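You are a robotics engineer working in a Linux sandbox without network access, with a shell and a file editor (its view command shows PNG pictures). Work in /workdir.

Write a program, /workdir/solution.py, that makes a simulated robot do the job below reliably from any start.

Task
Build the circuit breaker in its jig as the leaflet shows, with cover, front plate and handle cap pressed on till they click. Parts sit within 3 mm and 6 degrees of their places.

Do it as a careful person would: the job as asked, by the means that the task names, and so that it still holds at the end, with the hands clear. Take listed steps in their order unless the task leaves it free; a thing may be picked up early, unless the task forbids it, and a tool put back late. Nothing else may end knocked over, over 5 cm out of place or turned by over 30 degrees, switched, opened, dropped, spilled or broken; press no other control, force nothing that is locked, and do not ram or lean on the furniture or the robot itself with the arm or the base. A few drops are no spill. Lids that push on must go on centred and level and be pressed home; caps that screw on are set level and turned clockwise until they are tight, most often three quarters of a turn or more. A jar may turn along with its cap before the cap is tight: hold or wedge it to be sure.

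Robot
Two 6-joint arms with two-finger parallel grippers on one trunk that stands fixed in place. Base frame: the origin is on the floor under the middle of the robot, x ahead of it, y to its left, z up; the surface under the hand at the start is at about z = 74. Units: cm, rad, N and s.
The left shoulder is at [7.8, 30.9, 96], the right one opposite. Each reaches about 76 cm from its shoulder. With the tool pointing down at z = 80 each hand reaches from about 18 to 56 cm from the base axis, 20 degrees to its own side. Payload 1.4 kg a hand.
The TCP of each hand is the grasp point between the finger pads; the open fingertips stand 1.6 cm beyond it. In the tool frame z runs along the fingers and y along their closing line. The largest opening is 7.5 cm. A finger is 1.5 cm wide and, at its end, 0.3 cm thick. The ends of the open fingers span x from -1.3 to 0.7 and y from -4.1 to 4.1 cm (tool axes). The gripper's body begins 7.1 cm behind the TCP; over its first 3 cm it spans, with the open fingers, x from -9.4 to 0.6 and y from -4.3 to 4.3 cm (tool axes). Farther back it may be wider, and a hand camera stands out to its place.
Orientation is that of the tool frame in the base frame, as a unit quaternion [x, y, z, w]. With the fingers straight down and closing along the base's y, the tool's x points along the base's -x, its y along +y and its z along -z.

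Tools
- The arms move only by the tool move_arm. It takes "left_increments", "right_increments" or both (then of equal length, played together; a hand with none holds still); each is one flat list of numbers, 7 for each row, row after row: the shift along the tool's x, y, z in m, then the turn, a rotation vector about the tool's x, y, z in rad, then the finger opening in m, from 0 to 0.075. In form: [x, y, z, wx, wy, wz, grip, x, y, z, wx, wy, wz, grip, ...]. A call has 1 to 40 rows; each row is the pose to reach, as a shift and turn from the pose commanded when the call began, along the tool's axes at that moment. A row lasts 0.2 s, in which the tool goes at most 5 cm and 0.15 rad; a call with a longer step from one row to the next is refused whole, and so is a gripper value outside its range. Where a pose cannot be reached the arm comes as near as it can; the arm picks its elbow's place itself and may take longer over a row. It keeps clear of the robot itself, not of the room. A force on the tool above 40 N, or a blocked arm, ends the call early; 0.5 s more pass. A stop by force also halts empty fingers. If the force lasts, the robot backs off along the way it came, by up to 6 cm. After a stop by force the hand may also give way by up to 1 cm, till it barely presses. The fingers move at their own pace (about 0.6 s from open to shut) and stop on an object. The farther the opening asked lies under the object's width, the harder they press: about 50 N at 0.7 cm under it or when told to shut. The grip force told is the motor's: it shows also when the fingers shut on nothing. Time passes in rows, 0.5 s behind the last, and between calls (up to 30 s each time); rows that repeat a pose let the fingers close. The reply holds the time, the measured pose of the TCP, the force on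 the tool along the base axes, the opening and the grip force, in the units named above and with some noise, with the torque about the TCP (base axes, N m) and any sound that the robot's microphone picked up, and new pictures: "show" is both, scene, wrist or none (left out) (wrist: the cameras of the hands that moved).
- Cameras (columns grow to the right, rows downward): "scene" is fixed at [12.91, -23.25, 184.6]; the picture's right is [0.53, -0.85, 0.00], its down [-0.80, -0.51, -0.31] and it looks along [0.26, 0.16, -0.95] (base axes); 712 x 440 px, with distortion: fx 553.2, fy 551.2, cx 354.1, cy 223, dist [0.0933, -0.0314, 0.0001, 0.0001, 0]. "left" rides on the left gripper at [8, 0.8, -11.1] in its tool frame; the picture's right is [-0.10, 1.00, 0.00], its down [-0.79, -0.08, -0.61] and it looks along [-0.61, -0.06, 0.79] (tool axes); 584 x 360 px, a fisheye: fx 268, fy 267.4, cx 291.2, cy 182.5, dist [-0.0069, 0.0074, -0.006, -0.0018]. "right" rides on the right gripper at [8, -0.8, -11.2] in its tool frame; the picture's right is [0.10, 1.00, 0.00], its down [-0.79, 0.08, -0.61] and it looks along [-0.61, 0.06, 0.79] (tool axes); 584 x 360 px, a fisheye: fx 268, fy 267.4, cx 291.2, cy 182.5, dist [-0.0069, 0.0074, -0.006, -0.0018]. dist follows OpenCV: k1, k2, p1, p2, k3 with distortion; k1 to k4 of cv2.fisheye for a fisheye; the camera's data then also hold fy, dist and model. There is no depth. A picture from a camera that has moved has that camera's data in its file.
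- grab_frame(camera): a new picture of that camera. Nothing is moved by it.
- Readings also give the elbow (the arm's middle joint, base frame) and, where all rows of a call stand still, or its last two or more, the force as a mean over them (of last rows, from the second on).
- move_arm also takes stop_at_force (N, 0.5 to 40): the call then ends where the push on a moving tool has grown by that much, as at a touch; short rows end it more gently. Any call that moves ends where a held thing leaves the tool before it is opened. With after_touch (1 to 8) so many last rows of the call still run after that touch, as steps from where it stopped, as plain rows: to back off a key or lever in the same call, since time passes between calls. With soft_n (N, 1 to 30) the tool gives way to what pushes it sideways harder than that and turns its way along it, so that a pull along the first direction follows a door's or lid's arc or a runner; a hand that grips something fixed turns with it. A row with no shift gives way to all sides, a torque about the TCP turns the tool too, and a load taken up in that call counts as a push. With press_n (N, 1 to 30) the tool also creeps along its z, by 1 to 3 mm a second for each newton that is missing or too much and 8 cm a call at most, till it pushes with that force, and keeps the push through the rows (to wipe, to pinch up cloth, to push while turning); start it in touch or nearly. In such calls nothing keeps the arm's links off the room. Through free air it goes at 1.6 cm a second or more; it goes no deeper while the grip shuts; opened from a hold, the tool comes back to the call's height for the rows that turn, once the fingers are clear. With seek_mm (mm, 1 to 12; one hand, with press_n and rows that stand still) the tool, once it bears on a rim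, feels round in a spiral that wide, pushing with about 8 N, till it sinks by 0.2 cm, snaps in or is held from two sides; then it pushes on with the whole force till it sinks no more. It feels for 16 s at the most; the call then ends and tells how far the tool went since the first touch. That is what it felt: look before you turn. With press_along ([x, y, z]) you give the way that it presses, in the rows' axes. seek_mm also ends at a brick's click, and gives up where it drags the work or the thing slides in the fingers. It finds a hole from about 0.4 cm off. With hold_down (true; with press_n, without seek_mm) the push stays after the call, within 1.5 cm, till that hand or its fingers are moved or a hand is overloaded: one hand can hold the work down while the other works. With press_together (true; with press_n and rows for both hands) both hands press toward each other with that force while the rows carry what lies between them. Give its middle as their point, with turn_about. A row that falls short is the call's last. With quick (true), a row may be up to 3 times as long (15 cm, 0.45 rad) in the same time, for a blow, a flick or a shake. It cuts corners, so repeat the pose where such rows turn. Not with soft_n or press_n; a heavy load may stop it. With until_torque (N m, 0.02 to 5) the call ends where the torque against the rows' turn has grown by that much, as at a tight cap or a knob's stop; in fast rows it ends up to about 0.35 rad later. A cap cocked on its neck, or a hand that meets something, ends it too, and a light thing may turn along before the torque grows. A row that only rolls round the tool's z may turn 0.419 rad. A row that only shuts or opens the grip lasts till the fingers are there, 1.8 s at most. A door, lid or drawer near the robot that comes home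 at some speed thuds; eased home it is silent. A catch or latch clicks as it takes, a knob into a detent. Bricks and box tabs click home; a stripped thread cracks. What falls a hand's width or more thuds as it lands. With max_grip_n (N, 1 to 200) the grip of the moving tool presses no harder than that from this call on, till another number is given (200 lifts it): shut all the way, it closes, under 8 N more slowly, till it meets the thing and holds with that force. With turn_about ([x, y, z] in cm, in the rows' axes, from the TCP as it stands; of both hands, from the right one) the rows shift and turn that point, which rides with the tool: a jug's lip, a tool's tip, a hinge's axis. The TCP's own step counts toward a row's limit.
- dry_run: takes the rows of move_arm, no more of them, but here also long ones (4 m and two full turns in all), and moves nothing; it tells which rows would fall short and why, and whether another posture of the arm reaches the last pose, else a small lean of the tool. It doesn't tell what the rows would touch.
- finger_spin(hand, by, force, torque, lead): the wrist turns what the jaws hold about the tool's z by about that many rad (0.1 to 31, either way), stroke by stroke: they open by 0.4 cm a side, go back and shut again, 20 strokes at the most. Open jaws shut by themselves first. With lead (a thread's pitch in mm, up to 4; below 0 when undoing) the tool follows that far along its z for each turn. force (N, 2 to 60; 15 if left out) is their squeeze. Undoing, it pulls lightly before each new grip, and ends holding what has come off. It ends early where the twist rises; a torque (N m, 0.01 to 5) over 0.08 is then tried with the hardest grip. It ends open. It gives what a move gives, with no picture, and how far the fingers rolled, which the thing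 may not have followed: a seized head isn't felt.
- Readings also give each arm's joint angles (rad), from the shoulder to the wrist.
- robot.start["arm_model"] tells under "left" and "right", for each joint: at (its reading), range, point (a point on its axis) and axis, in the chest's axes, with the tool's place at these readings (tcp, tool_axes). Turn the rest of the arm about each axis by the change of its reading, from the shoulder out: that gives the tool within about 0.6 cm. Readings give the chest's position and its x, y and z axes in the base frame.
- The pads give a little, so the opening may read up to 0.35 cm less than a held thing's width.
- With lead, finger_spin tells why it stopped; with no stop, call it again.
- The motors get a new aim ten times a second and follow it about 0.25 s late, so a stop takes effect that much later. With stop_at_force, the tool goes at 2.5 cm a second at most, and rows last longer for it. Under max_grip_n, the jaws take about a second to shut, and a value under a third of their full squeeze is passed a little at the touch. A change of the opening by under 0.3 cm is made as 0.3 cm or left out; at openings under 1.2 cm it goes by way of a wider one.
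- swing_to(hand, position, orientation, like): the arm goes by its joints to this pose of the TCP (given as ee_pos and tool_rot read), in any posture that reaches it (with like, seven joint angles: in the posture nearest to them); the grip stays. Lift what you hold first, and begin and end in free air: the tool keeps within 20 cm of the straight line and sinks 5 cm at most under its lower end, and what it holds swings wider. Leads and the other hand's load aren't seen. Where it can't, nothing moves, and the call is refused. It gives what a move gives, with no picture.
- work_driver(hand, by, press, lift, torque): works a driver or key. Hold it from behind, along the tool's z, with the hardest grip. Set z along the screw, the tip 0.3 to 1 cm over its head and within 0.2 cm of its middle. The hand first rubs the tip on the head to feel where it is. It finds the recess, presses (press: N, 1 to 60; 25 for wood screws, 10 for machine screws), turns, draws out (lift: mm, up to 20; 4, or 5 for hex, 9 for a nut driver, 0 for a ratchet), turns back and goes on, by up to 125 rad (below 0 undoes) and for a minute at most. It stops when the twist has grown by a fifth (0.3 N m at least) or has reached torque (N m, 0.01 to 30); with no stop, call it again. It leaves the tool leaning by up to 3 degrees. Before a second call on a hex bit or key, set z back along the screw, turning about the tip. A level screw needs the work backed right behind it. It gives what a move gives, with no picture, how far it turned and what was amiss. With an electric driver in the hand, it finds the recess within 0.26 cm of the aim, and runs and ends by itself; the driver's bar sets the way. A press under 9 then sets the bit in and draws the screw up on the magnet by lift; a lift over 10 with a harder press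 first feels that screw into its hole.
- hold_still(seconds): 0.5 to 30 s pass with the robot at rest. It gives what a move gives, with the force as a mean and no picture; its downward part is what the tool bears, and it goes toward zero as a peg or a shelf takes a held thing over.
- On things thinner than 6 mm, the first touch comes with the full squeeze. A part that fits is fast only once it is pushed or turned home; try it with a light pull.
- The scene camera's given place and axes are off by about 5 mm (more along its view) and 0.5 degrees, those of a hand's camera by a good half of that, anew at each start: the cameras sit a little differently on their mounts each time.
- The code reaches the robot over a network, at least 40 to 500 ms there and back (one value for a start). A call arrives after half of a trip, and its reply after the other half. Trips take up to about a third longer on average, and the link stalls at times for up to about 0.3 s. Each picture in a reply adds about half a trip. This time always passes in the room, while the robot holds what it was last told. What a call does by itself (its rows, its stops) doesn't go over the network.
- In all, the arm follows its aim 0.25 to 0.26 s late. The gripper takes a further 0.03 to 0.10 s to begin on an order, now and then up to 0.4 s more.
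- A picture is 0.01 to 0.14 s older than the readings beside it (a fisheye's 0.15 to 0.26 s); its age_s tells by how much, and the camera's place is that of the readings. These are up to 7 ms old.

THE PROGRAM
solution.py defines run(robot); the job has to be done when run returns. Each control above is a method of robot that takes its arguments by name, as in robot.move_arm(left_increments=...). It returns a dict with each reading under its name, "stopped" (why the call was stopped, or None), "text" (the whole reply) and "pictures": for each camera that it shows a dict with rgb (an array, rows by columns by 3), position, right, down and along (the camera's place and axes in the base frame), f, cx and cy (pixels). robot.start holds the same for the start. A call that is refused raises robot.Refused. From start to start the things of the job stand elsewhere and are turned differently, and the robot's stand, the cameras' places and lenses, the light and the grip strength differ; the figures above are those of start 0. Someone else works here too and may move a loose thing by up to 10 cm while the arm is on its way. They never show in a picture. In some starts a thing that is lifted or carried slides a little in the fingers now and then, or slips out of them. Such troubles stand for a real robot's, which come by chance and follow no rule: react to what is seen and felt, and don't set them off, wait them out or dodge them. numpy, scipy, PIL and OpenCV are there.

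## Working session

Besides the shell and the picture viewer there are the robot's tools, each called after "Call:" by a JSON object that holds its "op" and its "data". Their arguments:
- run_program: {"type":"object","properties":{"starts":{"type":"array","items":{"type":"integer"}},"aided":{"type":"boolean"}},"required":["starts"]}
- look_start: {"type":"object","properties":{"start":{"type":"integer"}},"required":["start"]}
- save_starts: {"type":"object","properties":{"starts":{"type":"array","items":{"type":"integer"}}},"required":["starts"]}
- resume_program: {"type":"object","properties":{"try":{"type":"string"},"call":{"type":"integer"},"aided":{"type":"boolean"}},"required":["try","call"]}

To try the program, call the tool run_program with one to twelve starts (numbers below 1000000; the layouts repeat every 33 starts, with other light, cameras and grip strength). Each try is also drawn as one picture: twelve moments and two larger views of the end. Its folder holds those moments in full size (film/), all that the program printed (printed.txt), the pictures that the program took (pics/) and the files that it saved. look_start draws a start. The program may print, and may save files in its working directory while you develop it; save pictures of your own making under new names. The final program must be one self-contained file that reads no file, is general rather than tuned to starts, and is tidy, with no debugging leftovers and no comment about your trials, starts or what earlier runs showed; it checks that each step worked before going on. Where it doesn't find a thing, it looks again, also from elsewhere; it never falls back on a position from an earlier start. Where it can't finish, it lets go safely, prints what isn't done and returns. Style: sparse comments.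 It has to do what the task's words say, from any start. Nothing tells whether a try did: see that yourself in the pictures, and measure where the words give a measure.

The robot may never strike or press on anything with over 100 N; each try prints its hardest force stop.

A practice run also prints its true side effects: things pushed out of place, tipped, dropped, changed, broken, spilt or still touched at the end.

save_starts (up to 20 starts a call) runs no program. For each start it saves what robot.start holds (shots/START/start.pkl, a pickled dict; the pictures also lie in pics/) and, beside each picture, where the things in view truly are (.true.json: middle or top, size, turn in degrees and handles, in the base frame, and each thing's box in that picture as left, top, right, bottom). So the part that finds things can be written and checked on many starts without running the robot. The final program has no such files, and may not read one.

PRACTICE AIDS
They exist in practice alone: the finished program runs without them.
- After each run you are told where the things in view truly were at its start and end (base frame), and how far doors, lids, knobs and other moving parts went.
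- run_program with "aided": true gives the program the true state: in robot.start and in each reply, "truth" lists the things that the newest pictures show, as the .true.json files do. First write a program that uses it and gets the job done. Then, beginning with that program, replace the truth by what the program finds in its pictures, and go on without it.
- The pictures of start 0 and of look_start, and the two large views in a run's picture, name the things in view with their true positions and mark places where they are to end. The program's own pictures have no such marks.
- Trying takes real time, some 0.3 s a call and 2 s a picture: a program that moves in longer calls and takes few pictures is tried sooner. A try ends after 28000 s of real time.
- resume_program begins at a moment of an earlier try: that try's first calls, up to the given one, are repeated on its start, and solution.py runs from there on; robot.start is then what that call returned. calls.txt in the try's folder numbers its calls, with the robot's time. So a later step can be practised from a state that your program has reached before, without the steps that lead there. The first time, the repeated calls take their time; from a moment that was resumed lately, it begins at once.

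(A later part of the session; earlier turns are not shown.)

```bash
cd /workdir && cat src/d_view.py src/e_chain.py src/f_arm.py
```

```text
# ---------------------------------------------------------------- pictures

class View:
    """A picture with the place of its camera (columns: right, down, along)."""

    def __init__(self, picture):
        self.focal = np.array([picture['f'], picture['fy']], float)
        self.middle = np.array([picture['cx'], picture['cy']], float)
        self.dist, self.fisheye = np.array(picture['dist'], float), picture['model'] == 'fisheye'
        axes = np.array([picture['right'], picture['down'], picture['along']], float).T
        self.told = pose(picture['position'], Rotation.from_matrix(axes).as_matrix())
        self.place = self.told
        rgb = picture['rgb'].astype(np.float32)
        r, g, b = rgb[::3, ::3].reshape(-1, 3).T
        mat = (g > 1.2 * r) & (g > 1.05 * b) & (g > 50)
        gain = TONES[0, 0] / np.percentile(np.c_[r, g, b][mat], 60, axis=0) if mat.sum() > 200 else 1
        self.rgb = cv2.GaussianBlur((rgb * gain).astype(np.float32), (0, 0), 0.6)

    def bend(self, r):
        k = self.dist
        if self.fisheye:
            return r * (1 + r ** 2 * (k[0] + r ** 2 * (k[1] + r ** 2 * (k[2] + r ** 2 * k[3]))))
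        r = np.tan(np.minimum(r, 0.95))
        return r * (1 + r ** 2 * (k[0] + r ** 2 * (k[1] + r ** 2 * k[4])))

    def lens(self, p):
        side = np.maximum(np.hypot(p[:, 0], p[:, 1]), 1e-9)
        angle = np.minimum(np.arctan2(side, p[:, 2]), 1.45)
        return p[:, :2] * (self.bend(angle) / side)[:, None] * self.focal + self.middle

    def pixels(self, points):
        return self.lens(apply(inv(self.place), np.reshape(points, (-1, 3))))

    def rays(self, uv):
        d = (np.reshape(uv, (-1, 2)) - self.middle) / self.focal
        r = np.maximum(np.hypot(d[:, 0], d[:, 1]), 1e-9)
        angles = np.linspace(0, 1.45 if self.fisheye else 0.95, 600)
        a = np.interp(r, self.bend(angles), angles)
        return np.c_[d * (np.sin(a) / r)[:, None], np.cos(a)] @ self.place[:3, :3].T

    def inside(self, uv, margin=4):
        h, w = self.rgb.shape[:2]
        ok = (uv > margin).all(-1) & (uv[..., 0] < w - 1 - margin) & (uv[..., 1] < h - 1 - margin)
        return ok & (np.linalg.norm(uv - self.middle, axis=-1) < 282 - margin) if self.fisheye else ok

    def sample(self, uv, image=None):
        uv = uv.astype(np.float32)
        image = self.rgb if image is None else image
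        return cv2.remap(image, uv[..., 0], uv[..., 1], cv2.INTER_LINEAR, borderMode=cv2.BORDER_REPLICATE)


class Outline:
    """The edges of one of the things that a view should show, and the change of colour across them."""

    def __init__(self, view, things, k):
        shape, t = things[k]
        self.view, eye = view, view.place[:3, 3]
        facing = np.r_[shape.planes[:, :3] @ apply(inv(t), eye) + shape.planes[:, 3] > 0, True]
        i = np.flatnonzero(facing[shape.sides].any(1))
        points = apply(t, shape.marks[i])
        uv = view.pixels(points)
        along = (view.pixels(points + shape.tangents[i] @ t[:3, :3].T * 0.01) - uv) * 100
        length = np.linalg.norm(along, axis=1)
        far = np.linalg.norm(points - eye, axis=1)
        scale = view.focal[0] / far
        ok = view.inside(uv) & (length > 0.3 * scale)
        i, uv, far, length, along = i[ok], uv[ok], far[ok], length[ok], along[ok]
        across = along[:, ::-1] * (1, -1) / length[:, None]
        ok = cast(things, eye, view.rays(uv))[0] > far - 0.06
        i, uv, far, length, across = i[ok], uv[ok], far[ok], length[ok], across[ok]
        met = [cast(things, eye, view.rays(uv + across * s)) for s in (-1.3, 1.3, -3.5, 3.5)]
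        change = tone(*met[1][1:3]) - tone(*met[0][1:3])
        contrast = np.linalg.norm(change, axis=1)
        shiny = np.isin(met[0][1], METALS) | np.isin(met[1][1], METALS) | (met[0][1] == met[1][1])
        shiny &= far < 16  # near the hand, its shadow and its mirror image may turn a contrast round
        ok = (contrast > 30) & ((met[0][3] == k) | (met[1][3] == k))
        for depth, paint, _, _ in met:
            ok &= (paint != FINGER) | (depth > far)
        self.index, self.across, self.shiny = i[ok], across[ok], shiny[ok]
        self.marks, self.contrast = shape.marks[self.index], contrast[ok]
        self.change = change[ok] / contrast[ok, None]
        self.weight = np.minimum(length[ok] / 12, 1)

    def measure(self, t, reach):
        """Offsets of the seen edges in pixels, their weights, and how they vary with a twist of the thing."""
        view, n = self.view, self.across
        if not len(n):
            return np.zeros(0), np.zeros(0), np.zeros((0, 6))
        local = inv(view.place) @ t
        p = apply(local, self.marks)
        uv = view.lens(p)
        s = np.arange(-reach - 1.5, reach + 1.6, 0.5)
        line = uv[:, None] + n[:, None] * s[:, None]
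        along = n[:, None, ::-1] * (1.2, -1.2)
        profile = (view.sample(line) + view.sample(line + along) + view.sample(line - along)) / 3
        slope = profile[:, 4:] - profile[:, :-4]
        match, strength = (slope * self.change[:, None]).sum(2), np.linalg.norm(slope, axis=2) + 1e-6
        match = np.maximum(match * np.clip(match / strength, 0, 1) ** 2, 0.7 * strength * self.shiny[:, None])
        mid, s = match[:, 1:-1], s[3:-3]
        peak = (mid >= match[:, :-2]) & (mid > match[:, 2:])
        fit = np.minimum(mid / self.contrast[:, None], 0.55) * np.exp(-0.5 * (s / reach) ** 2) * peak
        j, each = fit.argmax(1), np.arange(len(n))
        a, b, c = match[each, j], match[each, j + 1], match[each, j + 2]
        offset = s[j] + 0.25 * (a - c) / np.minimum(a - 2 * b + c, -1e-6)
        found = (fit[each, j] > 0.08) & (b > 9)
        weight = found * self.weight * np.clip(b / 35, 0, 1) ** 2
        grad = np.stack([((view.lens(p + local[:3, k] * 0.01) - uv) * n).sum(1) * 100 for k in range(3)], 1)
        return np.where(found, offset, 0), weight, np.c_[grad, np.cross(self.marks, grad)]


class Fit:
    """Where the edges put things[k]; spread says how far it may be from where it is given, in the axes of frame."""

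    def __init__(self, view, things, k, spread, reaches, frame=None, guess=None):
        things, (shape, prior) = list(things), things[k]
        frame = pose(prior[:3, 3]) if frame is None else frame
        stiff = adjoint(inv(frame) @ prior) / np.array(spread)[:, None]
        stiff, t = stiff.T @ stiff, prior if guess is None else guess
        for n, reach in enumerate(reaches):
            if n % 2 == 0:
                things[k] = shape, t
                outline = Outline(view, things, k)
            offset, weight, slope = outline.measure(t, reach)
            step, away = np.zeros(6), untwist(inv(prior) @ t)
            for tolerance in (0.6, 0.6, 0.3, 0.3, 0.3, 0.3):
                w = weight / (1 + ((offset - slope @ step) / (reach * tolerance)) ** 2) ** 2 / (reach * 0.3) ** 2
                info = slope.T @ (w[:, None] * slope)
                step = np.linalg.solve(info + stiff, slope.T @ (w * offset) - stiff @ away)
            t = t @ twist(step)
        offset = offset - slope @ step
        self.place, self.info, self.pull = t, info, slope.T @ (w * offset)
        self.seen, self.focus = outline.weight.sum(), (w @ outline.marks + 1e-6 * shape.centre) / (w.sum() + 1e-6)
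        self.score = ((np.abs(offset) < 1) * (weight > 0)) @ outline.weight / max(self.seen, 8)


def hues(rgb):
    r, g, b = np.moveaxis(np.maximum(rgb, 0) + 12, -1, 0)
    return np.stack([(r - g) / (r + g + b) * 0.7, (2 * b - r - g) / (r + g + b) * 0.4, np.log(r + g + b)], -1)


HUES = hues(TONES)


def misfit(seen, paint, side):
    hue = HUES[paint, side]
    strength = norm(hue[:2])
    u, v = hue[:2] / max(strength, 1e-6) if strength else (1, 0)
    white = np.array([(u, v, 0), (-v, u, 0), (0, 0, 1)]).T / (0.022 + 0.2 * strength, 0.022 + 0.06 * strength, 0.3)
    return np.log1p(np.minimum((((seen - hue) @ white) ** 2).sum(-1), 30) / 2)


def search(view, shape, poses, reach, hidden=(), cells=22):
    """Slides the shape's likeness over the picture. Gives (share explained, pose) for each pose, best first."""
    eye, centre = view.place[:3, 3], apply(poses[0], shape.centre)
    far = norm(centre - eye)
    ahead = (centre - eye) / far
    right = np.cross(ahead, view.place[:3, 1])
    right /= norm(right)
    axes = np.array([right, np.cross(ahead, right), ahead])
    cell = max(shape.radius / cells, far / view.focal[0])
    half, slack = int(shape.radius / cell) + 4, int(reach / cell) + 1
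    u, v = np.meshgrid(*[np.arange(-half - slack, half + slack + 1) * cell] * 2)
    rays = np.stack([u, v, np.full_like(u, far)], -1) @ axes
    rays /= np.linalg.norm(rays, axis=2, keepdims=True)
    uv = view.pixels(eye + rays).reshape(*u.shape, 2)
    seen = hues(view.sample(uv))
    valid = view.inside(uv) & (cast(hidden, eye, rays.reshape(-1, 3))[0] > far).reshape(u.shape)
    as_mat = np.minimum(misfit(seen, 0, 0), misfit(seen, 0, 1))
    other = np.minimum(as_mat, 1.6)
    gains, found, size, padded = {}, [], 2 * half + 1, [fft.next_fast_len(len(u), True)] * 2
    middle = rays[slack:-slack, slack:-slack].reshape(-1, 3)
    for t in poses:
        _, paint, normal, which = cast([(shape, t)], eye, middle)
        code = np.where(which == 0, paint * 2 + (normal[:, 2] < 0.5), -2).reshape(size, size)
        body = (code >= 0).astype(np.uint8)
        code[cv2.dilate(body, np.ones((5, 5), np.uint8)) > body] = -1
        codes = np.unique(code[code > -2])
        for c in set(codes) - set(gains):
            gain = other - misfit(seen, c // 2, c % 2) if c >= 0 else 0.4 - other / 2
            gains[c] = fft.rfft2((gain * valid).astype(np.float32), padded)
        masks = fft.rfft2((code == codes[:, None, None]).astype(np.float32), padded).conj()
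        total = fft.irfft2(sum(gains[c] * mask for c, mask in zip(codes, masks)), padded)[:2 * slack + 1, :2 * slack + 1]
        row, col = np.unravel_index(total.argmax(), total.shape)
        ray = rays[row + half, col + half]
        swing = pose(eye) @ pose(r=rot(np.cross(ahead, ray))) @ pose(-eye)
        found.append((total[row, col] / max(body.sum(), 1), swing @ t))
    return sorted(found, key=lambda f: -f[0])



# ---------------------------------------------------------------- arm kinematics

class Chain:
    """Closed-form kinematics of one arm; the methods take stacks of poses or of joint angles."""

    def __init__(self, start, side):
        model = start['arm_model'][side]
        joints = [0, 1, 3, 4, 5, 6]
        point = np.array(model['point'])[joints] + start['chest position']
        axis = np.array(model['axis'])[joints]
        tool = pose(np.array(model['tcp']) + start['chest position'],
                    Rotation.from_matrix(np.array(model['tool_axes']).T).as_matrix())
        wrist = point[5] + axis[5] * ((point[4] - point[5]) @ axis[5])
        self.base = np.r_[point[0, :2], point[1, 2]]
        self.shoulder = norm(point[1] - self.base)
        self.links = np.linalg.norm(np.diff(np.vstack([point[1:4], wrist]), axis=0), axis=1)
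        self.wrist = apply(inv(tool), wrist)
        q = self.inverse(tool)
        sense = np.sign((self.axes(q) * axis).sum(1))[:, None]
        self.limits = q[:, None] + np.sort(sense * (np.array(model['range']) - np.array(model['at'])[:, None])[joints])

    def inverse(self, t):
        x, z = t[..., :3, 0], t[..., :3, 2]
        w = t[..., :3, 3] + t[..., :3, :3] @ self.wrist - self.base
        swing = np.arctan2(w[..., 1], w[..., 0])
        out = np.stack([np.cos(swing), np.sin(swing), 0 * swing], -1)
        side = np.cross(EZ, out)
        dip = np.arctan2(-z[..., 2], (z * out).sum(-1))
        hinge = -np.sin(dip)[..., None] * out - np.cos(dip)[..., None] * EZ
        a, b, c = self.links
        r = np.hypot(w[..., 0], w[..., 1]) - self.shoulder - c * np.cos(dip)
        h = w[..., 2] + c * np.sin(dip)
        fold = (r * r + h * h - a * a - b * b) / (2 * a * b)
        elbow = np.arccos(np.clip(fold, -1, 1))
        lift = -np.arctan2(h, r) - np.arctan2(b * np.sin(elbow), a + b * np.cos(elbow))
        return np.stack([swing, lift, elbow, dip - lift - elbow, -np.arcsin(np.clip((z * side).sum(-1), -1, 1)),
                         np.arctan2((np.cross(hinge, x) * z).sum(-1), (hinge * x).sum(-1))], -1)

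    def room(self, q):
        """The least angle left to a joint's end or to the stretched arm; below 0 out of reach."""
        return np.minimum(np.minimum(q - self.limits[:, 0], self.limits[:, 1] - q).min(-1), q[..., 2] - 0.3)

    def within(self, q):
        return np.maximum(np.clip(q, self.limits[:, 0] + 0.01, self.limits[:, 1] - 0.01), (-9, -9, 0.12, -9, -9, -9))

    def joints(self, q):
        """Places of the shoulder, the elbow and the two wrist joints."""
        out = np.stack([np.cos(q[..., 0]), np.sin(q[..., 0]), 0 * q[..., 0]], -1)[..., None, :]
        dip = np.cumsum(q[..., 1:4], -1)[..., None]
        steps = self.links[:, None] * (np.cos(dip) * out - np.sin(dip) * EZ)
        return self.base + np.cumsum(np.concatenate([self.shoulder * out, steps], -2), -2)

    def axes(self, q):
        c, s, dip = np.cos(q[..., 0]), np.sin(q[..., 0]), q[..., 1:4].sum(-1)
        side = np.stack([-s, c, 0 * s], -1)
        link = np.stack([c * np.cos(dip), s * np.cos(dip), -np.sin(dip)], -1)
        z = link * np.cos(q[..., 4:5]) - side * np.sin(q[..., 4:5])
        return np.stack([0 * side + EZ, side, side, side, np.cross(side, link), z], -2)

    def forward(self, q):
        axes = self.axes(q)
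        hinge, z = axes[..., 4, :], axes[..., 5, :]
        x = hinge * np.cos(q[..., 5:]) + np.cross(z, hinge) * np.sin(q[..., 5:])
        t = np.zeros(q.shape[:-1] + (4, 4))
        t[..., :3, :3] = np.stack([x, np.cross(z, x), z], -1)
        t[..., :3, 3], t[..., 3, 3] = self.joints(q)[..., 3, :] - t[..., :3, :3] @ self.wrist, 1
        return t

    def loads(self, q):
        """How much the arm's own weight bears on each joint."""
        places, axes, hand = self.joints(q), self.axes(q), apply(self.forward(q), (-4, 0, -12))

        def lever(joint, point):
            return np.cross(axes[..., joint, :], point - places[..., joint - 1, :])[..., 2] / 40

        elbow, wrist = places[..., 1, :], places[..., 2, :]
        return np.stack([0 * q[..., 0], (lever(1, hand) + 0.8 * lever(1, wrist) + lever(1, elbow)) / 2,
                         lever(2, hand) + 0.5 * lever(2, wrist), lever(3, hand), lever(4, hand), 0 * q[..., 0]], -1)


# ---------------------------------------------------------------- an arm

SLIDING = np.array([5, 12, 4, 5, 5, 6]) / 1000  # how far a moving joint trails its command
DOWNWARD = np.array([-1, 1, 1, -1, -1, -1])  # the way that each joint turns at the end of a downward stroke
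LEAD, RUN_UP = SLIDING * DOWNWARD, np.array([25, 25, 30, 40, 25, 25]) / 1000 * DOWNWARD
STIFFNESS = np.array([80, 80, 80, 10, 10, 10])  # N m a rad
OPEN, FIRM = 7.5, (20, 29, 36)


class Arm:
    """One arm. Its errors: joint offsets (6), sag (4), place of its base (6) and of its camera (6)."""

    def __init__(self, robot, side):
        self.robot, self.side, self.chain = robot, side, Chain(robot.start, side)
        self.errors, self.trim, self.grip, self.held, self.clicked = np.zeros(22), np.zeros(3), OPEN, None, False
        self.note(robot.start)
        self.command = self.reading
        self.told_mount = self.mount = inv(self.reading) @ View(robot.start['pictures'][side]).told

    def note(self, reply):
        self.reading = pose(reply[self.side + '_ee_pos'], Rotation.from_quat(reply[self.side + '_tool_rot']).as_matrix())
        self.q, self.opening = self.chain.inverse(self.reading), reply[self.side + '_opening']
        self.force = np.array(reply[self.side + '_wrist_force'])

    def stand(self, errors):
        return pose(self.chain.base) @ twist(errors[10:16]) @ pose(-self.chain.base)

    def true(self, q, errors=None, loads=None):
        errors = self.errors if errors is None else errors
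        loads = self.chain.loads(q) if loads is None else loads
        return self.stand(errors) @ self.chain.forward(q + errors[:6] + loads * np.r_[0, errors[6:10], 0])

    def aim(self, t):
        """The joint readings at which the tool truly is at t."""
        q = bent = self.chain.inverse(inv(self.stand(self.errors)) @ t) - self.errors[:6]
        for _ in range(2):
            q = bent - self.chain.loads(q) * np.r_[0, self.errors[6:10], 0]
        return q

    def room(self, t):
        return self.chain.room(self.aim(t))

    @property
    def tool(self):
        return self.true(self.q)

    @property
    def eye(self):
        return twist(self.errors[16:]) @ self.mount

    def picture(self):
        view = View(self.robot.grab_frame(camera=self.side)['pictures'][self.side])
        view.arm, view.opening, view.held, view.beside = self, self.opening, self.held, []
        view.q = self.chain.inverse(view.told @ inv(self.told_mount))
        self.locate(view)
        return view

    def locate(self, view):
        view.tool = self.true(view.q)
        view.place = view.tool @ self.eye

    def play(self, path, grip=None):
        """Commands these joint angles, one a row. Gives whether all rows were run."""
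        self.grip = self.grip if grip is None else float(np.clip(grip, 0, OPEN))
        path = np.vstack([self.chain.inverse(self.command), self.chain.within(path)])
        pieces = (self.lengths(path) / 4.3).astype(int) + 1
        poses = self.chain.forward(np.vstack([np.linspace(a, b, n + 1)[1:] for a, b, n in zip(path, path[1:], pieces)]))
        for part in np.array_split(poses, (len(poses) + 39) // 40):
            rows = np.c_[untwist(inv(self.command) @ part), np.full(len(part), self.grip)] / (100, 100, 100, 1, 1, 1, 100)
            try:
                reply = self.robot.move_arm(**{self.side + '_increments': rows.ravel().tolist()})
            except self.robot.Refused as refusal:
                raise Trouble('a move was refused: %s' % refusal)
            self.note(reply)
            self.command, self.clicked = part[-1], self.clicked or any(s in str(reply.get('heard')) for s in ('snap', 'click'))
            if 'heard' in reply or reply['stopped']:
                say('   HEARD', reply.get('heard'), reply['stopped'])
            cut_short = reply['stopped'] or 'out of reach' in reply['text']
            if cut_short:
                self.command, self.trim = self.reading, np.zeros(3)
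                break
        if self.held and (self.opening < self.held.width / 2 or 'left the tool' in str(reply['stopped'])):
            kind, self.held = self.held.kind, None
            raise Trouble('the %s slipped out of the fingers' % kind.name, self.tool[:3, 3])
        return not cut_short

    def follow(self, path, speed, grip=None):
        """Runs along a path of joint readings, leading each joint by its friction."""
        lead, last, rows = np.zeros(6), self.q, []
        for q in self.timed(path, speed):
            moving = np.abs(q - last) > 0.0015
            lead, last = np.where(moving, np.sign(q - last) * SLIDING, lead), np.where(moving, q, last)
            rows.append(q + lead)
        self.play(np.array(rows + rows[-1:]), grip)

    def lengths(self, path):
        t = self.chain.forward(path)
        steps = untwist(inv(t[:-1]) @ t[1:])
        return np.maximum(np.linalg.norm(steps[:, :3], axis=1), np.linalg.norm(steps[:, 3:], axis=1) * 30)

    def timed(self, path, speed):
        """Rows along a finely given path, easing in and out; speed in cm a row."""
        along = np.r_[0, np.cumsum(self.lengths(path) + 1e-9)]
        count = int(along[-1] / speed) + 1
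        pace = np.r_[0.3, 0.65, np.ones(count - 1), 0.65, 0.3] if count > 1 else np.ones(1)
        marks = np.cumsum(pace) / pace.sum() * along[-1]
        return np.stack([np.interp(marks, along, joint) for joint in path.T], 1)

    def line(self, a, b):
        shift, swing = b[:3, 3] - a[:3, 3], rotvec(b[:3, :3] @ a[:3, :3].T)
        shares = np.linspace(0, 1, int(norm(shift) + 20 * norm(swing)) + 2)
        return self.aim(np.array([pose(a[:3, 3] + s * shift, rot(s * swing) @ a[:3, :3]) for s in shares]))

    def slide(self, t, speed=2.0):
        self.follow(self.line(self.tool, t), speed)

    def descent(self, t, length):
        return self.aim(np.array([shifted(t, EZ * h) for h in np.r_[np.linspace(length, 0, int(length / 0.4) + 2), 0]]))

    def stroke(self, t, length):
        """Comes down to a pose from that far above it, each joint from the same side every time."""
        down = self.descent(t, length)
        up = self.line(self.tool, shifted(self.tool, EZ * max(t[2, 3] + length - self.tool[2, 3], 0)))
        way = self.timed(np.vstack([up, np.linspace(up[-1], down[0] - RUN_UP, 20)]), 1.8)
        self.play(np.vstack([way, down[0] - np.outer((1, 0.65, 0.3), RUN_UP), down]) + LEAD)

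    def lower(self, t, length):
        self.play(self.descent(t, length)[1:] + LEAD)

    def learn(self, across, down=0.0):
        """Takes shares of how far the last stroke has missed as an error in what is believed to be commanded."""
        meant = self.chain.forward(self.chain.inverse(self.command) - LEAD)
        miss = np.clip(self.reading[:3, 3] - meant[:3, 3], (-1.2, -1.2, -0.45), 1.2)
        trim = np.clip(self.trim + miss * (across, across, down), -0.8, 0.8)
        self.command = shifted(self.command, trim - self.trim) @ pose(r=rot(untwist(inv(meant) @ self.reading)[3:] * down / 4))
        self.trim = trim
        return miss

    def rehearse(self, t):
        for _ in range(2):
            self.stroke(t, 1.2)
            miss = self.learn(0.7, 0.9)
            say('   rehearsed', miss)
            if norm(miss[:2]) < 0.35:
                break

    def press(self, point, forces):
        """Pushes straight down at a point, harder each time till it clicks: each joint's spring is loaded with its share."""
        q = self.q + self.errors[:6]
        pivots = np.vstack([self.chain.base, self.chain.joints(q)])[[0, 1, 2, 3, 4, 4]]
        levers = (self.chain.axes(q) * np.cross(apply(inv(self.stand(self.errors)), point) - pivots, -EZ)).sum(1) / 100
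        start, load, gain = self.q + LEAD, 3, 1
        for force in forces:
            self.play(start + np.outer(np.r_[np.linspace(load, force * gain, 7), [force * gain] * 3], levers / STIFFNESS))
            say('   pressed', force, self.force, self.clicked)
            if self.clicked:
                break
            load, gain = force * gain, np.clip(gain * force / max(norm(self.force), 1), 0.7, 1.3)
        self.relax()

    def relax(self):
        path = np.array([self.chain.inverse(self.command), self.q])
        self.play(np.linspace(*path, int(self.lengths(path)[0] / 2.5) + 2)[1:])

        for _ in range(3):
            if self.play(np.tile(self.chain.inverse(self.command), (2, 1)), opening):
                break

    def release(self, opening):
        """Opens the fingers, but does not leave them wedged between other things."""
        self.held, shut = None, self.opening
        self.set_grip(opening)
        if self.opening < self.grip - 0.2:
            say('   WEDGED', self.opening, self.grip)
            self.set_grip((self.opening + shut) / 2)
```

```bash
cd /workdir && cat src/g_relief.py src/h_world.py
```

```text
# ---------------------------------------------------------------- free room

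def lattice(x0, x1, y0, y1, z0, z1, step):
    ticks = [np.linspace(a, b, int((b - a) / step + 0.9) + 1) for a, b in ((x0, x1), (y0, y1), (z0, z1))]
    points = np.array(list(itertools.product(*ticks)))
    return points[((points == (x0, y0, z0)) | (points == (x1, y1, z1))).any(1)]


FINGER_POINTS = np.array([(x, y, z) for z in np.r_[1.63:0:-0.2, -0.1:-1.5:-0.3, -2:-6.2:-0.7] for near, far, inner, outer in [finger_at(z)]
                          for x in np.linspace(far - 0.2, near, int((near - far) / 0.3) + 2) for y in (inner, outer)])
HAND_POINTS = np.vstack([lattice(-9.4, 0.8, -4.6, 4.6, -10, -7, 1.6), lattice(6.3, 9.7, -2.4, 2.4, -13.5, -10, 1.6),
                         lattice(0.8, 6.3, -1, 1, -12, -10.5, 1.6), lattice(-8.5, 0, -4.5, 4.5, -26, -12, 2.5)])
TRUNK = [v for _, v in [box('black', 0, 16.3, -43, 43, 0, 87)] + mirrored([peg('black', (6, 30, 0), 9, 101)])]


def finger_points(opening):
    half = FINGER_POINTS + np.multiply.outer(opening, EY / 2)[..., None, :]
    return np.concatenate([half, half * (1, -1, 1)], -2)


class Relief:
    """The height of whatever stands over each spot of the table, each thing widened by its margin."""

    CELL, CORNER, SIZE = 0.1, np.array([0.0, -90.0]), (1100, 1800)

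    def __init__(self, things):
        self.fine = np.full(self.SIZE, TABLE, np.float32)
        solids = [(v, 0) for v in TRUNK] + [(apply(place, v), margin) for shape, place, margin in things for v in shape.solids]
        for v, margin in sorted(solids, key=lambda s: s[0][:, 2].max()):
            hull = cv2.convexHull(((v[:, :2] - self.CORNER)[:, ::-1] * 16 / self.CELL).astype(np.int32))
            cv2.fillConvexPoly(self.fine, hull, float(v[:, 2].max()), shift=4)
            if margin >= self.CELL:
                cv2.polylines(self.fine, [hull], True, float(v[:, 2].max()), int(2 * margin / self.CELL), shift=4)
        self.wide = cv2.dilate(self.fine, np.ones((21, 21), np.uint8))

    def over(self, points, heights):
        cells = np.rint((points[..., :2] - self.CORNER) / self.CELL).astype(int)
        row, column = np.clip(cells[..., 0], 0, self.SIZE[0] - 1), np.clip(cells[..., 1], 0, self.SIZE[1] - 1)
        return (points[..., 2] - heights[row, column]).min(-1)

    def gap(self, tools, opening):
        """How far the hand could sink from each of these poses."""
        return np.minimum(self.over(apply(tools, finger_points(opening)), self.fine),
                          self.over(apply(tools, HAND_POINTS), self.wide) - 0.6)

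    def holding(self, tools, width):
        """The same for fingers that hold a part and have to let go of it."""
        return np.minimum(self.gap(tools, np.maximum(width - 0.2, 0)), self.gap(tools, width + 0.5))

    def air(self, arm, tools):
        """The same, with a wide berth and with what the hand holds."""
        points = [HAND_POINTS, finger_points(max(arm.opening, arm.grip))[::5]]
        if arm.held:
            points.append(apply(arm.held.place, arm.held.kind.shape.marks[::4]))
        return self.over(apply(tools, np.vstack(points)), self.wide)

    def headroom(self, arm, tool):
        """How far over a pose a stroke has to begin."""
        return max(0.5 - self.air(arm, np.array([tool, arm.true(arm.aim(tool) - RUN_UP * (1, 0, 0, 0, 1, 1))])).min(), 1.5)


def route(arm, goal, relief):
    """A path of joint readings to a pose: up, across and down; drawn in on the way where need be."""
    start, chain = arm.tool, arm.chain
    for least, drawn_in, rise in itertools.product((-0.1, -9), (False, True), (0, 1.5, 3, 5, 7, 10, 13, 17)):
        level = max(start[2, 3], goal[2, 3]) + rise
        for low in (True, False):
            tops = [shifted(t, EZ * (rise if low else level - t[2, 3])) for t in (start, goal)]
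            stops = [arm.aim(t) for t in tops]
            if drawn_in:
                stops[1:1] = [chain.inverse(shifted(turn(EZ, np.degrees(q[0])) @ shifted(DOWN, (28, 0, 0)),
                                                    (*chain.base[:2], 100))) for q in stops]
            across = np.vstack([np.linspace(a, b, int(np.abs(a - b).max() * 40) + 2) for a, b in zip(stops, stops[1:])])
            if chain.room(across).min() > least and relief.air(arm, arm.true(chain.within(across))).min() > 1.5:
                return chain.within(np.vstack([arm.line(start, tops[0]), across, arm.line(tops[1], goal)]))
    raise OutOfReach('no free way for the %s hand' % arm.side)


# ---------------------------------------------------------------- what stands where

ERRORS = np.r_[[0.05] * 6, [0.02] * 4, [1] * 3, [0.01] * 3, [0.04] * 3, [0.003] * 3]
STANDING = (0.3, 0.3, 0.12, 0.006, 0.006, 0.08)


@functools.lru_cache(40)
def hand(opening, paint='finger'):
    return Shape(finger_solids(opening, paint) + PALM)


class Thing:
    """A thing on the table, or one whose place is given in a host (the jig or the rack); sure: of its way round."""

    def __init__(self, kind, local, host=None, sure=False):
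        self.kind, self.local, self.host, self.sure = kind, local, host, sure or kind.twins is None

    @property
    def place(self):
        return self.host.place @ self.local if self.host else self.local

    @property
    def middle(self):
        return apply(self.place, self.kind.shape.centre)


class Sighting:
    """A thing's place as one picture gives it, with the weight that this has for the calibration."""

    def __init__(self, view, thing, fit):
        self.arm, self.q, self.thing, self.back = view.arm, view.q, thing, inv(fit.place) @ view.place
        blur = np.linalg.inv(fit.info + np.diag([1, 1, 1, 25, 25, 25]))
        self.pull = blur @ fit.pull
        tool = adjoint(inv(fit.place) @ view.tool) * np.r_[[0.05] * 3, [0.002] * 3]
        size = thing.kind.shape.radius
        depth = np.r_[self.back[:3, 3] * 0.03 / size, 0, 0, 0]
        own = np.diag(np.r_[[0.02] * 3, [0.03 / size] * 3] ** 2)
        self.white = np.linalg.cholesky(np.linalg.inv(blur + tool @ tool.T + np.outer(depth, depth) + own)).T


def nudged(places, step):
    moved = shifted(places, (step[0], step[1], 0))
    moved[..., :3, :3] = rot(EZ * step[2]) @ places[..., :3, :3]
    return moved


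class World:
    """The things on the table and the errors of the arms, both worked out from the hands' pictures."""

    def __init__(self, robot):
        self.arms = [Arm(robot, 'left'), Arm(robot, 'right')]
        self.things, self.sightings, self.doubts, self.inland = [], [], [], None

    def all(self, kind):
        return [t for t in self.things if t.kind is kind]

    @property
    def jig(self):
        return self.all(JIG)[0]

    def other(self, arm):
        return self.arms[arm is self.arms[0]]

    def nearest_arms(self, point):
        return sorted(self.arms, key=lambda arm: norm(point - arm.chain.base))

    def loose(self):
        return [t for t in self.things if t.kind in ORDER and not t.host]

    def occupant(self, kind, seat):
        middle = apply(self.jig.place @ seat, kind.shape.centre)
        return next((t for t in self.all(kind) if t.host is self.jig and norm(t.middle - middle) < 1), None)

    def scene(self, view, skip=()):
        shapes = [(t.kind.shape, t.place) for t in self.things if t not in skip]
        shapes += [(t.kind.shape, view.tool @ t.place) for t in [view.held] if t and t not in skip]
        return shapes + view.beside + [(hand(round(view.opening, 1)), view.tool)]

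    def relief(self, skip=()):
        return Relief([(STAND if t.kind is LEAFLET else t.kind.shape, t.place, 0.1 if t.kind is JIG or t.host else 0.3)
                       for t in self.things if t not in skip])

    def fit(self, view, thing, spread=STANDING, reaches=(4, 3, 2, 2), guess=None):
        shapes = [(thing.kind.shape, thing.place)] + self.scene(view, [thing])
        return Fit(view, shapes, 0, spread, reaches, guess=guess)

    def move(self, thing, place):
        """Gives a thing a new place; its sightings so far keep the old one."""
        old = Thing(thing.kind, thing.place)
        for sighting in self.sightings:
            if sighting.thing is thing:
                sighting.thing = old
        thing.local = inv(thing.host.place) @ place if thing.host else place

    def solve(self, rounds=2):
        things = list({id(s.thing): s.thing for s in self.sightings}.values())
        size = 44 + 3 * len(things)
        stiff = np.r_[1 / ERRORS ** 2, 1 / ERRORS ** 2, np.full(size - 44, 0.01)]
        for _ in range(rounds):
            a, b = np.diag(stiff), -stiff * np.r_[self.arms[0].errors, self.arms[1].errors, np.zeros(size - 44)]
            for first, arm in zip((0, 22), self.arms):
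                mine = [s for s in self.sightings if s.arm is arm]
                if not mine:
                    continue
                q, back, pull, white, places = map(np.array, zip(*[(s.q, s.back, s.pull, s.white, s.thing.place) for s in mine]))
                loads, columns = arm.chain.loads(q), 44 + 3 * np.array([things.index(s.thing) for s in mine])

                def misses(errors, at):
                    eyes = arm.true(q, errors, loads) @ twist(errors[16:]) @ arm.mount
                    return np.einsum('nij,nj->ni', white, untwist(back @ inv(eyes) @ at) - pull)

                miss, slope = misses(arm.errors, places), np.zeros((len(mine), 6, size))
                for i, step in enumerate(np.eye(22) * 1e-5):
                    slope[:, :, first + i] = (misses(arm.errors + step, places) - miss) * 1e5
                for i, step in enumerate(np.eye(3) * 1e-5):
                    slope[np.arange(len(mine)), :, columns + i] = (misses(arm.errors, nudged(places, step)) - miss) * 1e5
                weight = (1 + (miss ** 2).sum(1) / 12) ** -0.5
                slope, miss = (slope * weight[:, None, None]).reshape(-1, size), (miss * weight[:, None]).ravel()
                a, b = a + slope.T @ slope, b - slope.T @ miss
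            step = np.linalg.solve(a, b)
            for first, arm in zip((0, 22), self.arms):
                arm.errors = arm.errors + step[first:first + 22]
            for thing, move in zip(things, step[44:].reshape(-1, 3)):
                thing.local = nudged(thing.local, move)

    # ------------------------------------------------------------ moving about

    def travel(self, arm, goal, grip=None, speed=4.0):
        self.park(self.other(arm))
        self.drive(arm, goal, grip, speed)

    def drive(self, arm, goal, grip=None, speed=4.0):
        for _ in range(3):
            arm.follow(route(arm, goal, self.relief()), speed, grip)
            if norm(arm.tool[:3, 3] - goal[:3, 3]) < 2:
                return
            if norm(arm.force) < 7:
                arm.command, arm.trim = arm.reading, np.zeros(3)
        raise OutOfReach('the %s hand does not get where it should' % arm.side, goal[:3, 3])

    def park(self, arm):
        outward = 60 * np.sign(arm.chain.base[1])
        if abs(np.degrees(arm.q[0]) - outward) > 10:
            self.drive(arm, shifted(turn(EZ, outward) @ shifted(DOWN, (30, 0, 0)), (*arm.chain.base[:2], 98)))

    def viewpoint(self, arm, target, far, roll=0, lean=0, bearing=0):
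        """A pose from which the hand's camera has a clear sight of the target."""
        relief, (x, y, _) = self.relief(), target - arm.chain.base
        for back, more in itertools.product((0, 5, 10), (0, 10, -10, 20, -20, 30, 40)):
            t = turn(EZ, np.degrees(np.arctan2(y, x)) + bearing) @ turn(EY, -lean - more) @ DOWN @ turn(EZ, roll)
            t = shifted(t, target - apply(t, arm.mount[:3, 3] + (far + back) * np.array([-0.31, 0, 0.95])))
            if arm.room(t) > 0.1 and relief.air(arm, t) > 2.5:
                return t

    def look(self, arm, target, far, roll=0, lean=0, bearing=0):
        goal = self.viewpoint(arm, np.array(target, float), far, roll, lean, bearing)
        if goal is None:
            return []
        self.park(self.other(arm))
        with contextlib.suppress(OutOfReach):
            self.drive(arm, goal)
        return [arm.picture()]
```

```bash
cd /workdir && cat src/i_find.py
```

```text
# ---------------------------------------------------------------- finding things

SURVEY = {'right': [(30, -48), (54, -46), (58, -20), (31, -18)], 'left': [(31, 10), (58, 10), (54, 36), (30, 36)]}


def grounded(view, shape, t, rest=np.eye(4)):
    """The place on the table, on the same line of sight."""
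    eye, middle = view.place[:3, 3], apply(t, shape.centre)
    level = turn(EZ, heading(t @ inv(rest))) @ rest
    height = TABLE + apply(rest, shape.centre)[2]
    return shifted(level, eye + (middle - eye) * (height - eye[2]) / (middle[2] - eye[2]) - apply(level, shape.centre))


def find_mount(arm, views):
    """Corrects the camera's place on the hand from the outline of the fingers."""
    shifts = []
    for view in views:
        view.place = arm.told_mount
        fit = Fit(view, [(hand(round(view.opening, 1), 'black'), np.eye(4))], 0, np.r_[[0.3] * 3, [0.006] * 3],
                  (10, 8, 6, 4, 3, 2), pose(view.place[:3, 3]))
        shifts.append(untwist(fit.place))
    arm.mount = inv(twist(np.median(shifts, 0))) @ arm.told_mount


def sight_jig(world, view, near, reach):
    view.arm.locate(view)
    hidden = world.scene(view, world.things)
    near = grounded(view, JIG.shape, search(view, JIG.shape, [near], reach, hidden)[0][1])
    near = search(view, JIG.shape, [shifted(near, EZ * z) @ turn(EZ, a) for a in (-8, 0, 8) for z in (-2, 0, 2)], 2, hidden)[0][1]
    fit = Fit(view, [(JIG.shape, near)] + hidden, 0, (2, 2, 2, 0.08, 0.08, 0.08), (8, 6, 4, 3, 2, 2))
    if fit.score > 0.6 and fit.seen > 300:
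        if not world.all(JIG):
            world.things.append(Thing(JIG, grounded(view, JIG.shape, fit.place)))
        world.sightings.append(Sighting(view, world.jig, fit))
        world.solve(6)
        return True


def find_jig(world, views):
    found = []
    for view in views:
        view.arm.locate(view)
        for x, y in itertools.product((38, 54), (-28, -12, 4)):
            score, t = search(view, JIG.shape, [pose((x, y, TABLE))], 10, world.scene(view))[0]
            found.append((score, view, grounded(view, JIG.shape, t)))
    return any(sight_jig(world, view, t, 3) for _, view, t in sorted(found, key=lambda f: -f[0])[:4])


def survey(world):
    """Pictures of the whole table, and of the jig from several sides to learn the errors of the arms."""
    views = []
    for arm in world.arms[::-1]:
        mine = [v for x, y in SURVEY[arm.side] for v in world.look(arm, (x, y, TABLE), 31)]
        find_mount(arm, mine)
        if not world.all(JIG) and not find_jig(world, mine):
            mine += [v for y in (-30, -10, 10) for v in world.look(arm, (46, y, TABLE), 36, 30)]
            if not find_jig(world, mine):
                raise Trouble('the jig is not to be seen')
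        jig = world.jig
        for far, roll, lean in ((28, 0, 0), (24, 80, 0), (22, 0, 20), (24, -80, 0)):
            for view in world.look(arm, jig.middle, far, roll, lean):
                sight_jig(world, view, jig.place, 7)
                mine.append(view)
        views += mine
    return views


CELL = 0.25
GROUND = np.stack(np.meshgrid(np.arange(16, 90, CELL), np.arange(-76, 60, CELL), [TABLE], indexing='ij'), -1)[:, :, 0]


def clutter(world, views, height):
    """For each spot of the table, the share of the views in which something unknown shows there in place of the mat."""
    mat, other, points = np.zeros(GROUND.shape[:2]), np.zeros(GROUND.shape[:2]), GROUND + (0, 0, height)
    for view in views:
        view.arm.locate(view)
        eye, (h, w) = view.place[:3, 3], view.rgb.shape[:2]
        coarse = np.stack(np.meshgrid(np.arange(0, w, 3), np.arange(0, h, 3)), -1)
        known = (cast(world.scene(view), eye, view.rays(coarse))[3] >= 0).reshape(coarse.shape[:2])
        known = cv2.dilate(known.astype(np.uint8), np.ones((3, 3), np.uint8))
        uv, far = view.pixels(points).reshape(*mat.shape, 2), np.linalg.norm(points - eye, axis=2)
        weight = (view.inside(uv) & (far < 52) & (view.sample(uv / 3, known) == 0)) * (30 / far) ** 4
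        r, g, b = np.moveaxis(view.sample(uv) + 6, -1, 0)
        green = (g > 1.28 * r) & (g > 1.08 * b) & (g < 1.6 * b) & (g > 45)
        mat, other = mat + weight * green, other + weight * ~green
    return (other / (mat + other + 0.02)).astype(np.float32), (mat / (mat + other + 0.02)).astype(np.float32)


def find_leaflet(world, views):
    other, mat = clutter(world, views, 0.3)
    u, v = np.meshgrid(np.arange(-52, 53) * CELL, np.arange(-100, 101) * CELL, indexing='ij')
    found = []
    for angle in np.radians(np.arange(-24, 25, 1.0)):
        x, y = u * np.cos(angle) + v * np.sin(angle), np.abs(v * np.cos(angle) - u * np.sin(angle))
        mask = (np.abs(x) < 2) * (y < 21) * np.sign(x) + (x > 0) * (x < 2) * (np.abs(y - 21.3) < 2) * np.sign(21.3 - y) * 3
        match = cv2.matchTemplate(other - mat, mask.astype(np.float32), cv2.TM_CCORR) / np.abs(mask).sum()
        i, j = np.unravel_index(match.argmax(), match.shape)
        found.append((match[i, j], pose(GROUND[i + 52, j + 100], rot(EZ * angle))))
    score, place = max(found, key=lambda f: f[0])
    if score > 0.45:
        world.things.append(Thing(LEAFLET, place))


def inland(mat):
    """How far each spot lies within the outline of the mat."""
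    table = np.zeros(mat.shape, np.uint8)
    plain = cv2.erode((mat > 0.7).astype(np.uint8), np.ones((5, 5), np.uint8))
    pieces = cv2.findContours(plain, cv2.RETR_EXTERNAL, cv2.CHAIN_APPROX_SIMPLE)[0]
    if pieces:
        least = max(map(cv2.contourArea, pieces)) / 10
        cv2.fillConvexPoly(table, cv2.convexHull(np.vstack([p for p in pieces if cv2.contourArea(p) >= least])), 1)
    return cv2.distanceTransform(table, cv2.DIST_L2, 3) * CELL


def blobs(world, views, margin=0.7):
    """Spots on the mat where something stands that is not known yet."""
    other, mat = clutter(world, views, 0.5)
    within = inland(mat)
    other = np.maximum(other * (within > 1), 0.8 * clutter(world, views, 4)[0] * (within > 4))
    for leaflet in world.all(LEAFLET):
        x, y, _ = np.moveaxis(apply(inv(leaflet.place), GROUND), -1, 0)
        other *= (x < -margin) | (np.abs(y) > 22.3 + margin)
    smooth, wide, spots = cv2.GaussianBlur(other, (0, 0), 3), cv2.GaussianBlur(other, (0, 0), 8), []
    smooth += wide
    while len(spots) < 60 and smooth.max() > 0.45:
        i, j = np.unravel_index(smooth.argmax(), smooth.shape)
        spots.append(GROUND[i, j])
        cv2.circle(smooth, (int(j), int(i)), int(12 + 30 * max(wide[i, j] - 0.6, 0)), 0, -1)
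    return spots


def clearest(world, views, point, radius, skip=()):
    probes = point + np.array([(0, 0, 0), (1, 0, 0), (-1, 0, 0), (0, 1, 0), (0, -1, 0)]) * radius * 0.7
    ranks = []
    for view in views:
        eye = view.place[:3, 3]
        far = np.linalg.norm(probes - eye, axis=1)
        clear = view.inside(view.pixels(probes)) & (far < 56)
        if clear.any():
            clear &= cast(world.scene(view, skip), eye, (probes - eye) / far[:, None])[0] > far - 0.5
        ranks.append(clear.mean() ** 2 * 20 / far[0] * (clear.mean() > 0.5))
    return [views[i] for i in np.argsort(ranks)[::-1] if ranks[i] > 0]


def shows(view, paint, point, radius):
    steps = np.linspace(-radius, radius, 41) * view.focal[0] / norm(point - view.place[:3, 3])
    seen = hues(view.sample(view.pixels(point) + np.stack(np.meshgrid(steps, steps), -1)))
    return (np.minimum(misfit(seen, paint, 0), misfit(seen, paint, 1)) < 0.8).mean() * 4 * radius ** 2 > 0.5


def judge(world, thing, views, reach=0.7, skip=()):
    """How well the views agree with a thing, by colours and by edges, and each view's fit."""
    shape, scores, fits = thing.kind.shape, [], []
    for view in views:
        hidden = world.scene(view, [thing, *skip])
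        likeness, guess = search(view, shape, [thing.place], reach, hidden)[0]
        fit = Fit(view, [(shape, thing.place)] + hidden, 0, (0.6, 0.6, 0.15, 0.008, 0.008, 0.15), (4, 3, 2, 2), guess=guess)
        scores.append(likeness + fit.score)
        fits.append(fit)
    return np.mean(scores), fits


def recognise(world, views, kind, spot, reach, rests, skip=()):
    """The best reading of what stands at a spot as a thing of this kind: (score, thing, sightings)."""
    shape, best, tried = kind.shape, (0, None, []), []
    views = clearest(world, views, spot + EZ * 1.5, shape.radius, skip)[:3]
    if not any(shows(view, kind.marker, spot + EZ * 1.5, shape.radius + reach / 2) for view in views):
        return best
    for view, rest in itertools.product(views[:2], rests):
        poses = [turn(EZ, a) @ rest for a in range(0, 360, 15)]
        poses = [shifted(t, spot - apply(t, shape.centre) * (1, 1, 0)) for t in poses]
        found = search(view, shape, poses, reach, world.scene(view, skip))
        for likeness, t in found[:6]:
            t = grounded(view, shape, t, rest)
            if likeness > max(found[0][0] - 0.2, best[0] - 1.25, 0.1) and not any(alike(kind, t, u, 1.2, 0.4) for u in tried):
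                tried.append(t)
                thing = Thing(kind, t)
                thing.local = grounded(view, shape, judge(world, thing, [view], 0.3, skip)[1][0].place, rest)
                score, fits = judge(world, thing, views, 1.0, skip)
                if score > best[0]:
                    best = score, thing, [Sighting(v, thing, f) for v, f in zip(views, fits) if f.score > 0.5]
        if not tried and rest is rests[-1]:
            break
    return best


def alike(kind, a, b, length, angle):
    steps = untwist(inv(a) @ b @ np.array(kind.turns))
    return ((np.linalg.norm(steps[:, :3], axis=1) < length) & (np.linalg.norm(steps[:, 3:], axis=1) < angle)).any()


def observe(world, view, things, farthest=36):
    """Adds what the view tells about these things to the calibration."""
    view.arm.locate(view)
    for thing in things:
        if norm(thing.middle - view.place[:3, 3]) < farthest and view.inside(view.pixels(thing.middle))[0]:
            fit = world.fit(view, thing)
            if fit.score > 0.6 and fit.seen > 12:
                world.sightings.append(Sighting(view, thing, fit))


def footprint(thing):
    return cv2.convexHull(apply(thing.place, thing.kind.shape.points)[:, :2].astype(np.float32))


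def overlap(a, b):
    return cv2.intersectConvexConvex(footprint(a), footprint(b))[0] > 0.25 * min(cv2.contourArea(footprint(t)) for t in (a, b))


def missing(world):
    held = [arm.held.kind for arm in world.arms if arm.held]
    return [k for k in [RACK] + ORDER if len(world.all(k)) + held.count(k) < k.count]


def detect(world, views, fallen=False):
    """Finds the things that are still missing in these views."""
    for least in (1.2, 1.0, 0.85):
        kinds = [k for k in missing(world) if k is not BARRIER or fallen]
        if not kinds:
            return
        found = []
        for spot, kind in itertools.product(blobs(world, views), kinds):
            rests = kind.rests if fallen or kind is CAP else kind.rests[:1]
            found.append(recognise(world, views, FULL_RACK if kind is RACK else kind, spot, 1.5 + kind.shape.radius * 0.4, rests))
        for score, thing, sightings in sorted(found, key=lambda f: -f[0]):
            if thing and thing.kind is FULL_RACK:
                thing.kind = RACK
            if score > least and thing.kind in missing(world) and not any(
                    overlap(thing, t) for t in world.things if t.kind is not LEAFLET):
                world.things.append(thing)
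                world.sightings += sightings
                if thing.kind is RACK:
                    slots = turn(EZ, 180 * (abs(heading(thing.place)) > 90))
                    world.things += [Thing(BARRIER, slots @ seat, thing) for seat in RACK.seats]
        world.solve(3)


def take_stock(world):
    views = survey(world)
    find_leaflet(world, views)
    detect(world, views)
    for _ in range(2):
        world.sightings = [s for s in world.sightings if s.thing.kind is JIG]
        for view in views:
            observe(world, view, [t for t in world.things if t.kind not in (JIG, LEAFLET) and not t.host])
        world.solve(3)
    world.inland = inland(clutter(world, views, 0)[1])
    return views
```

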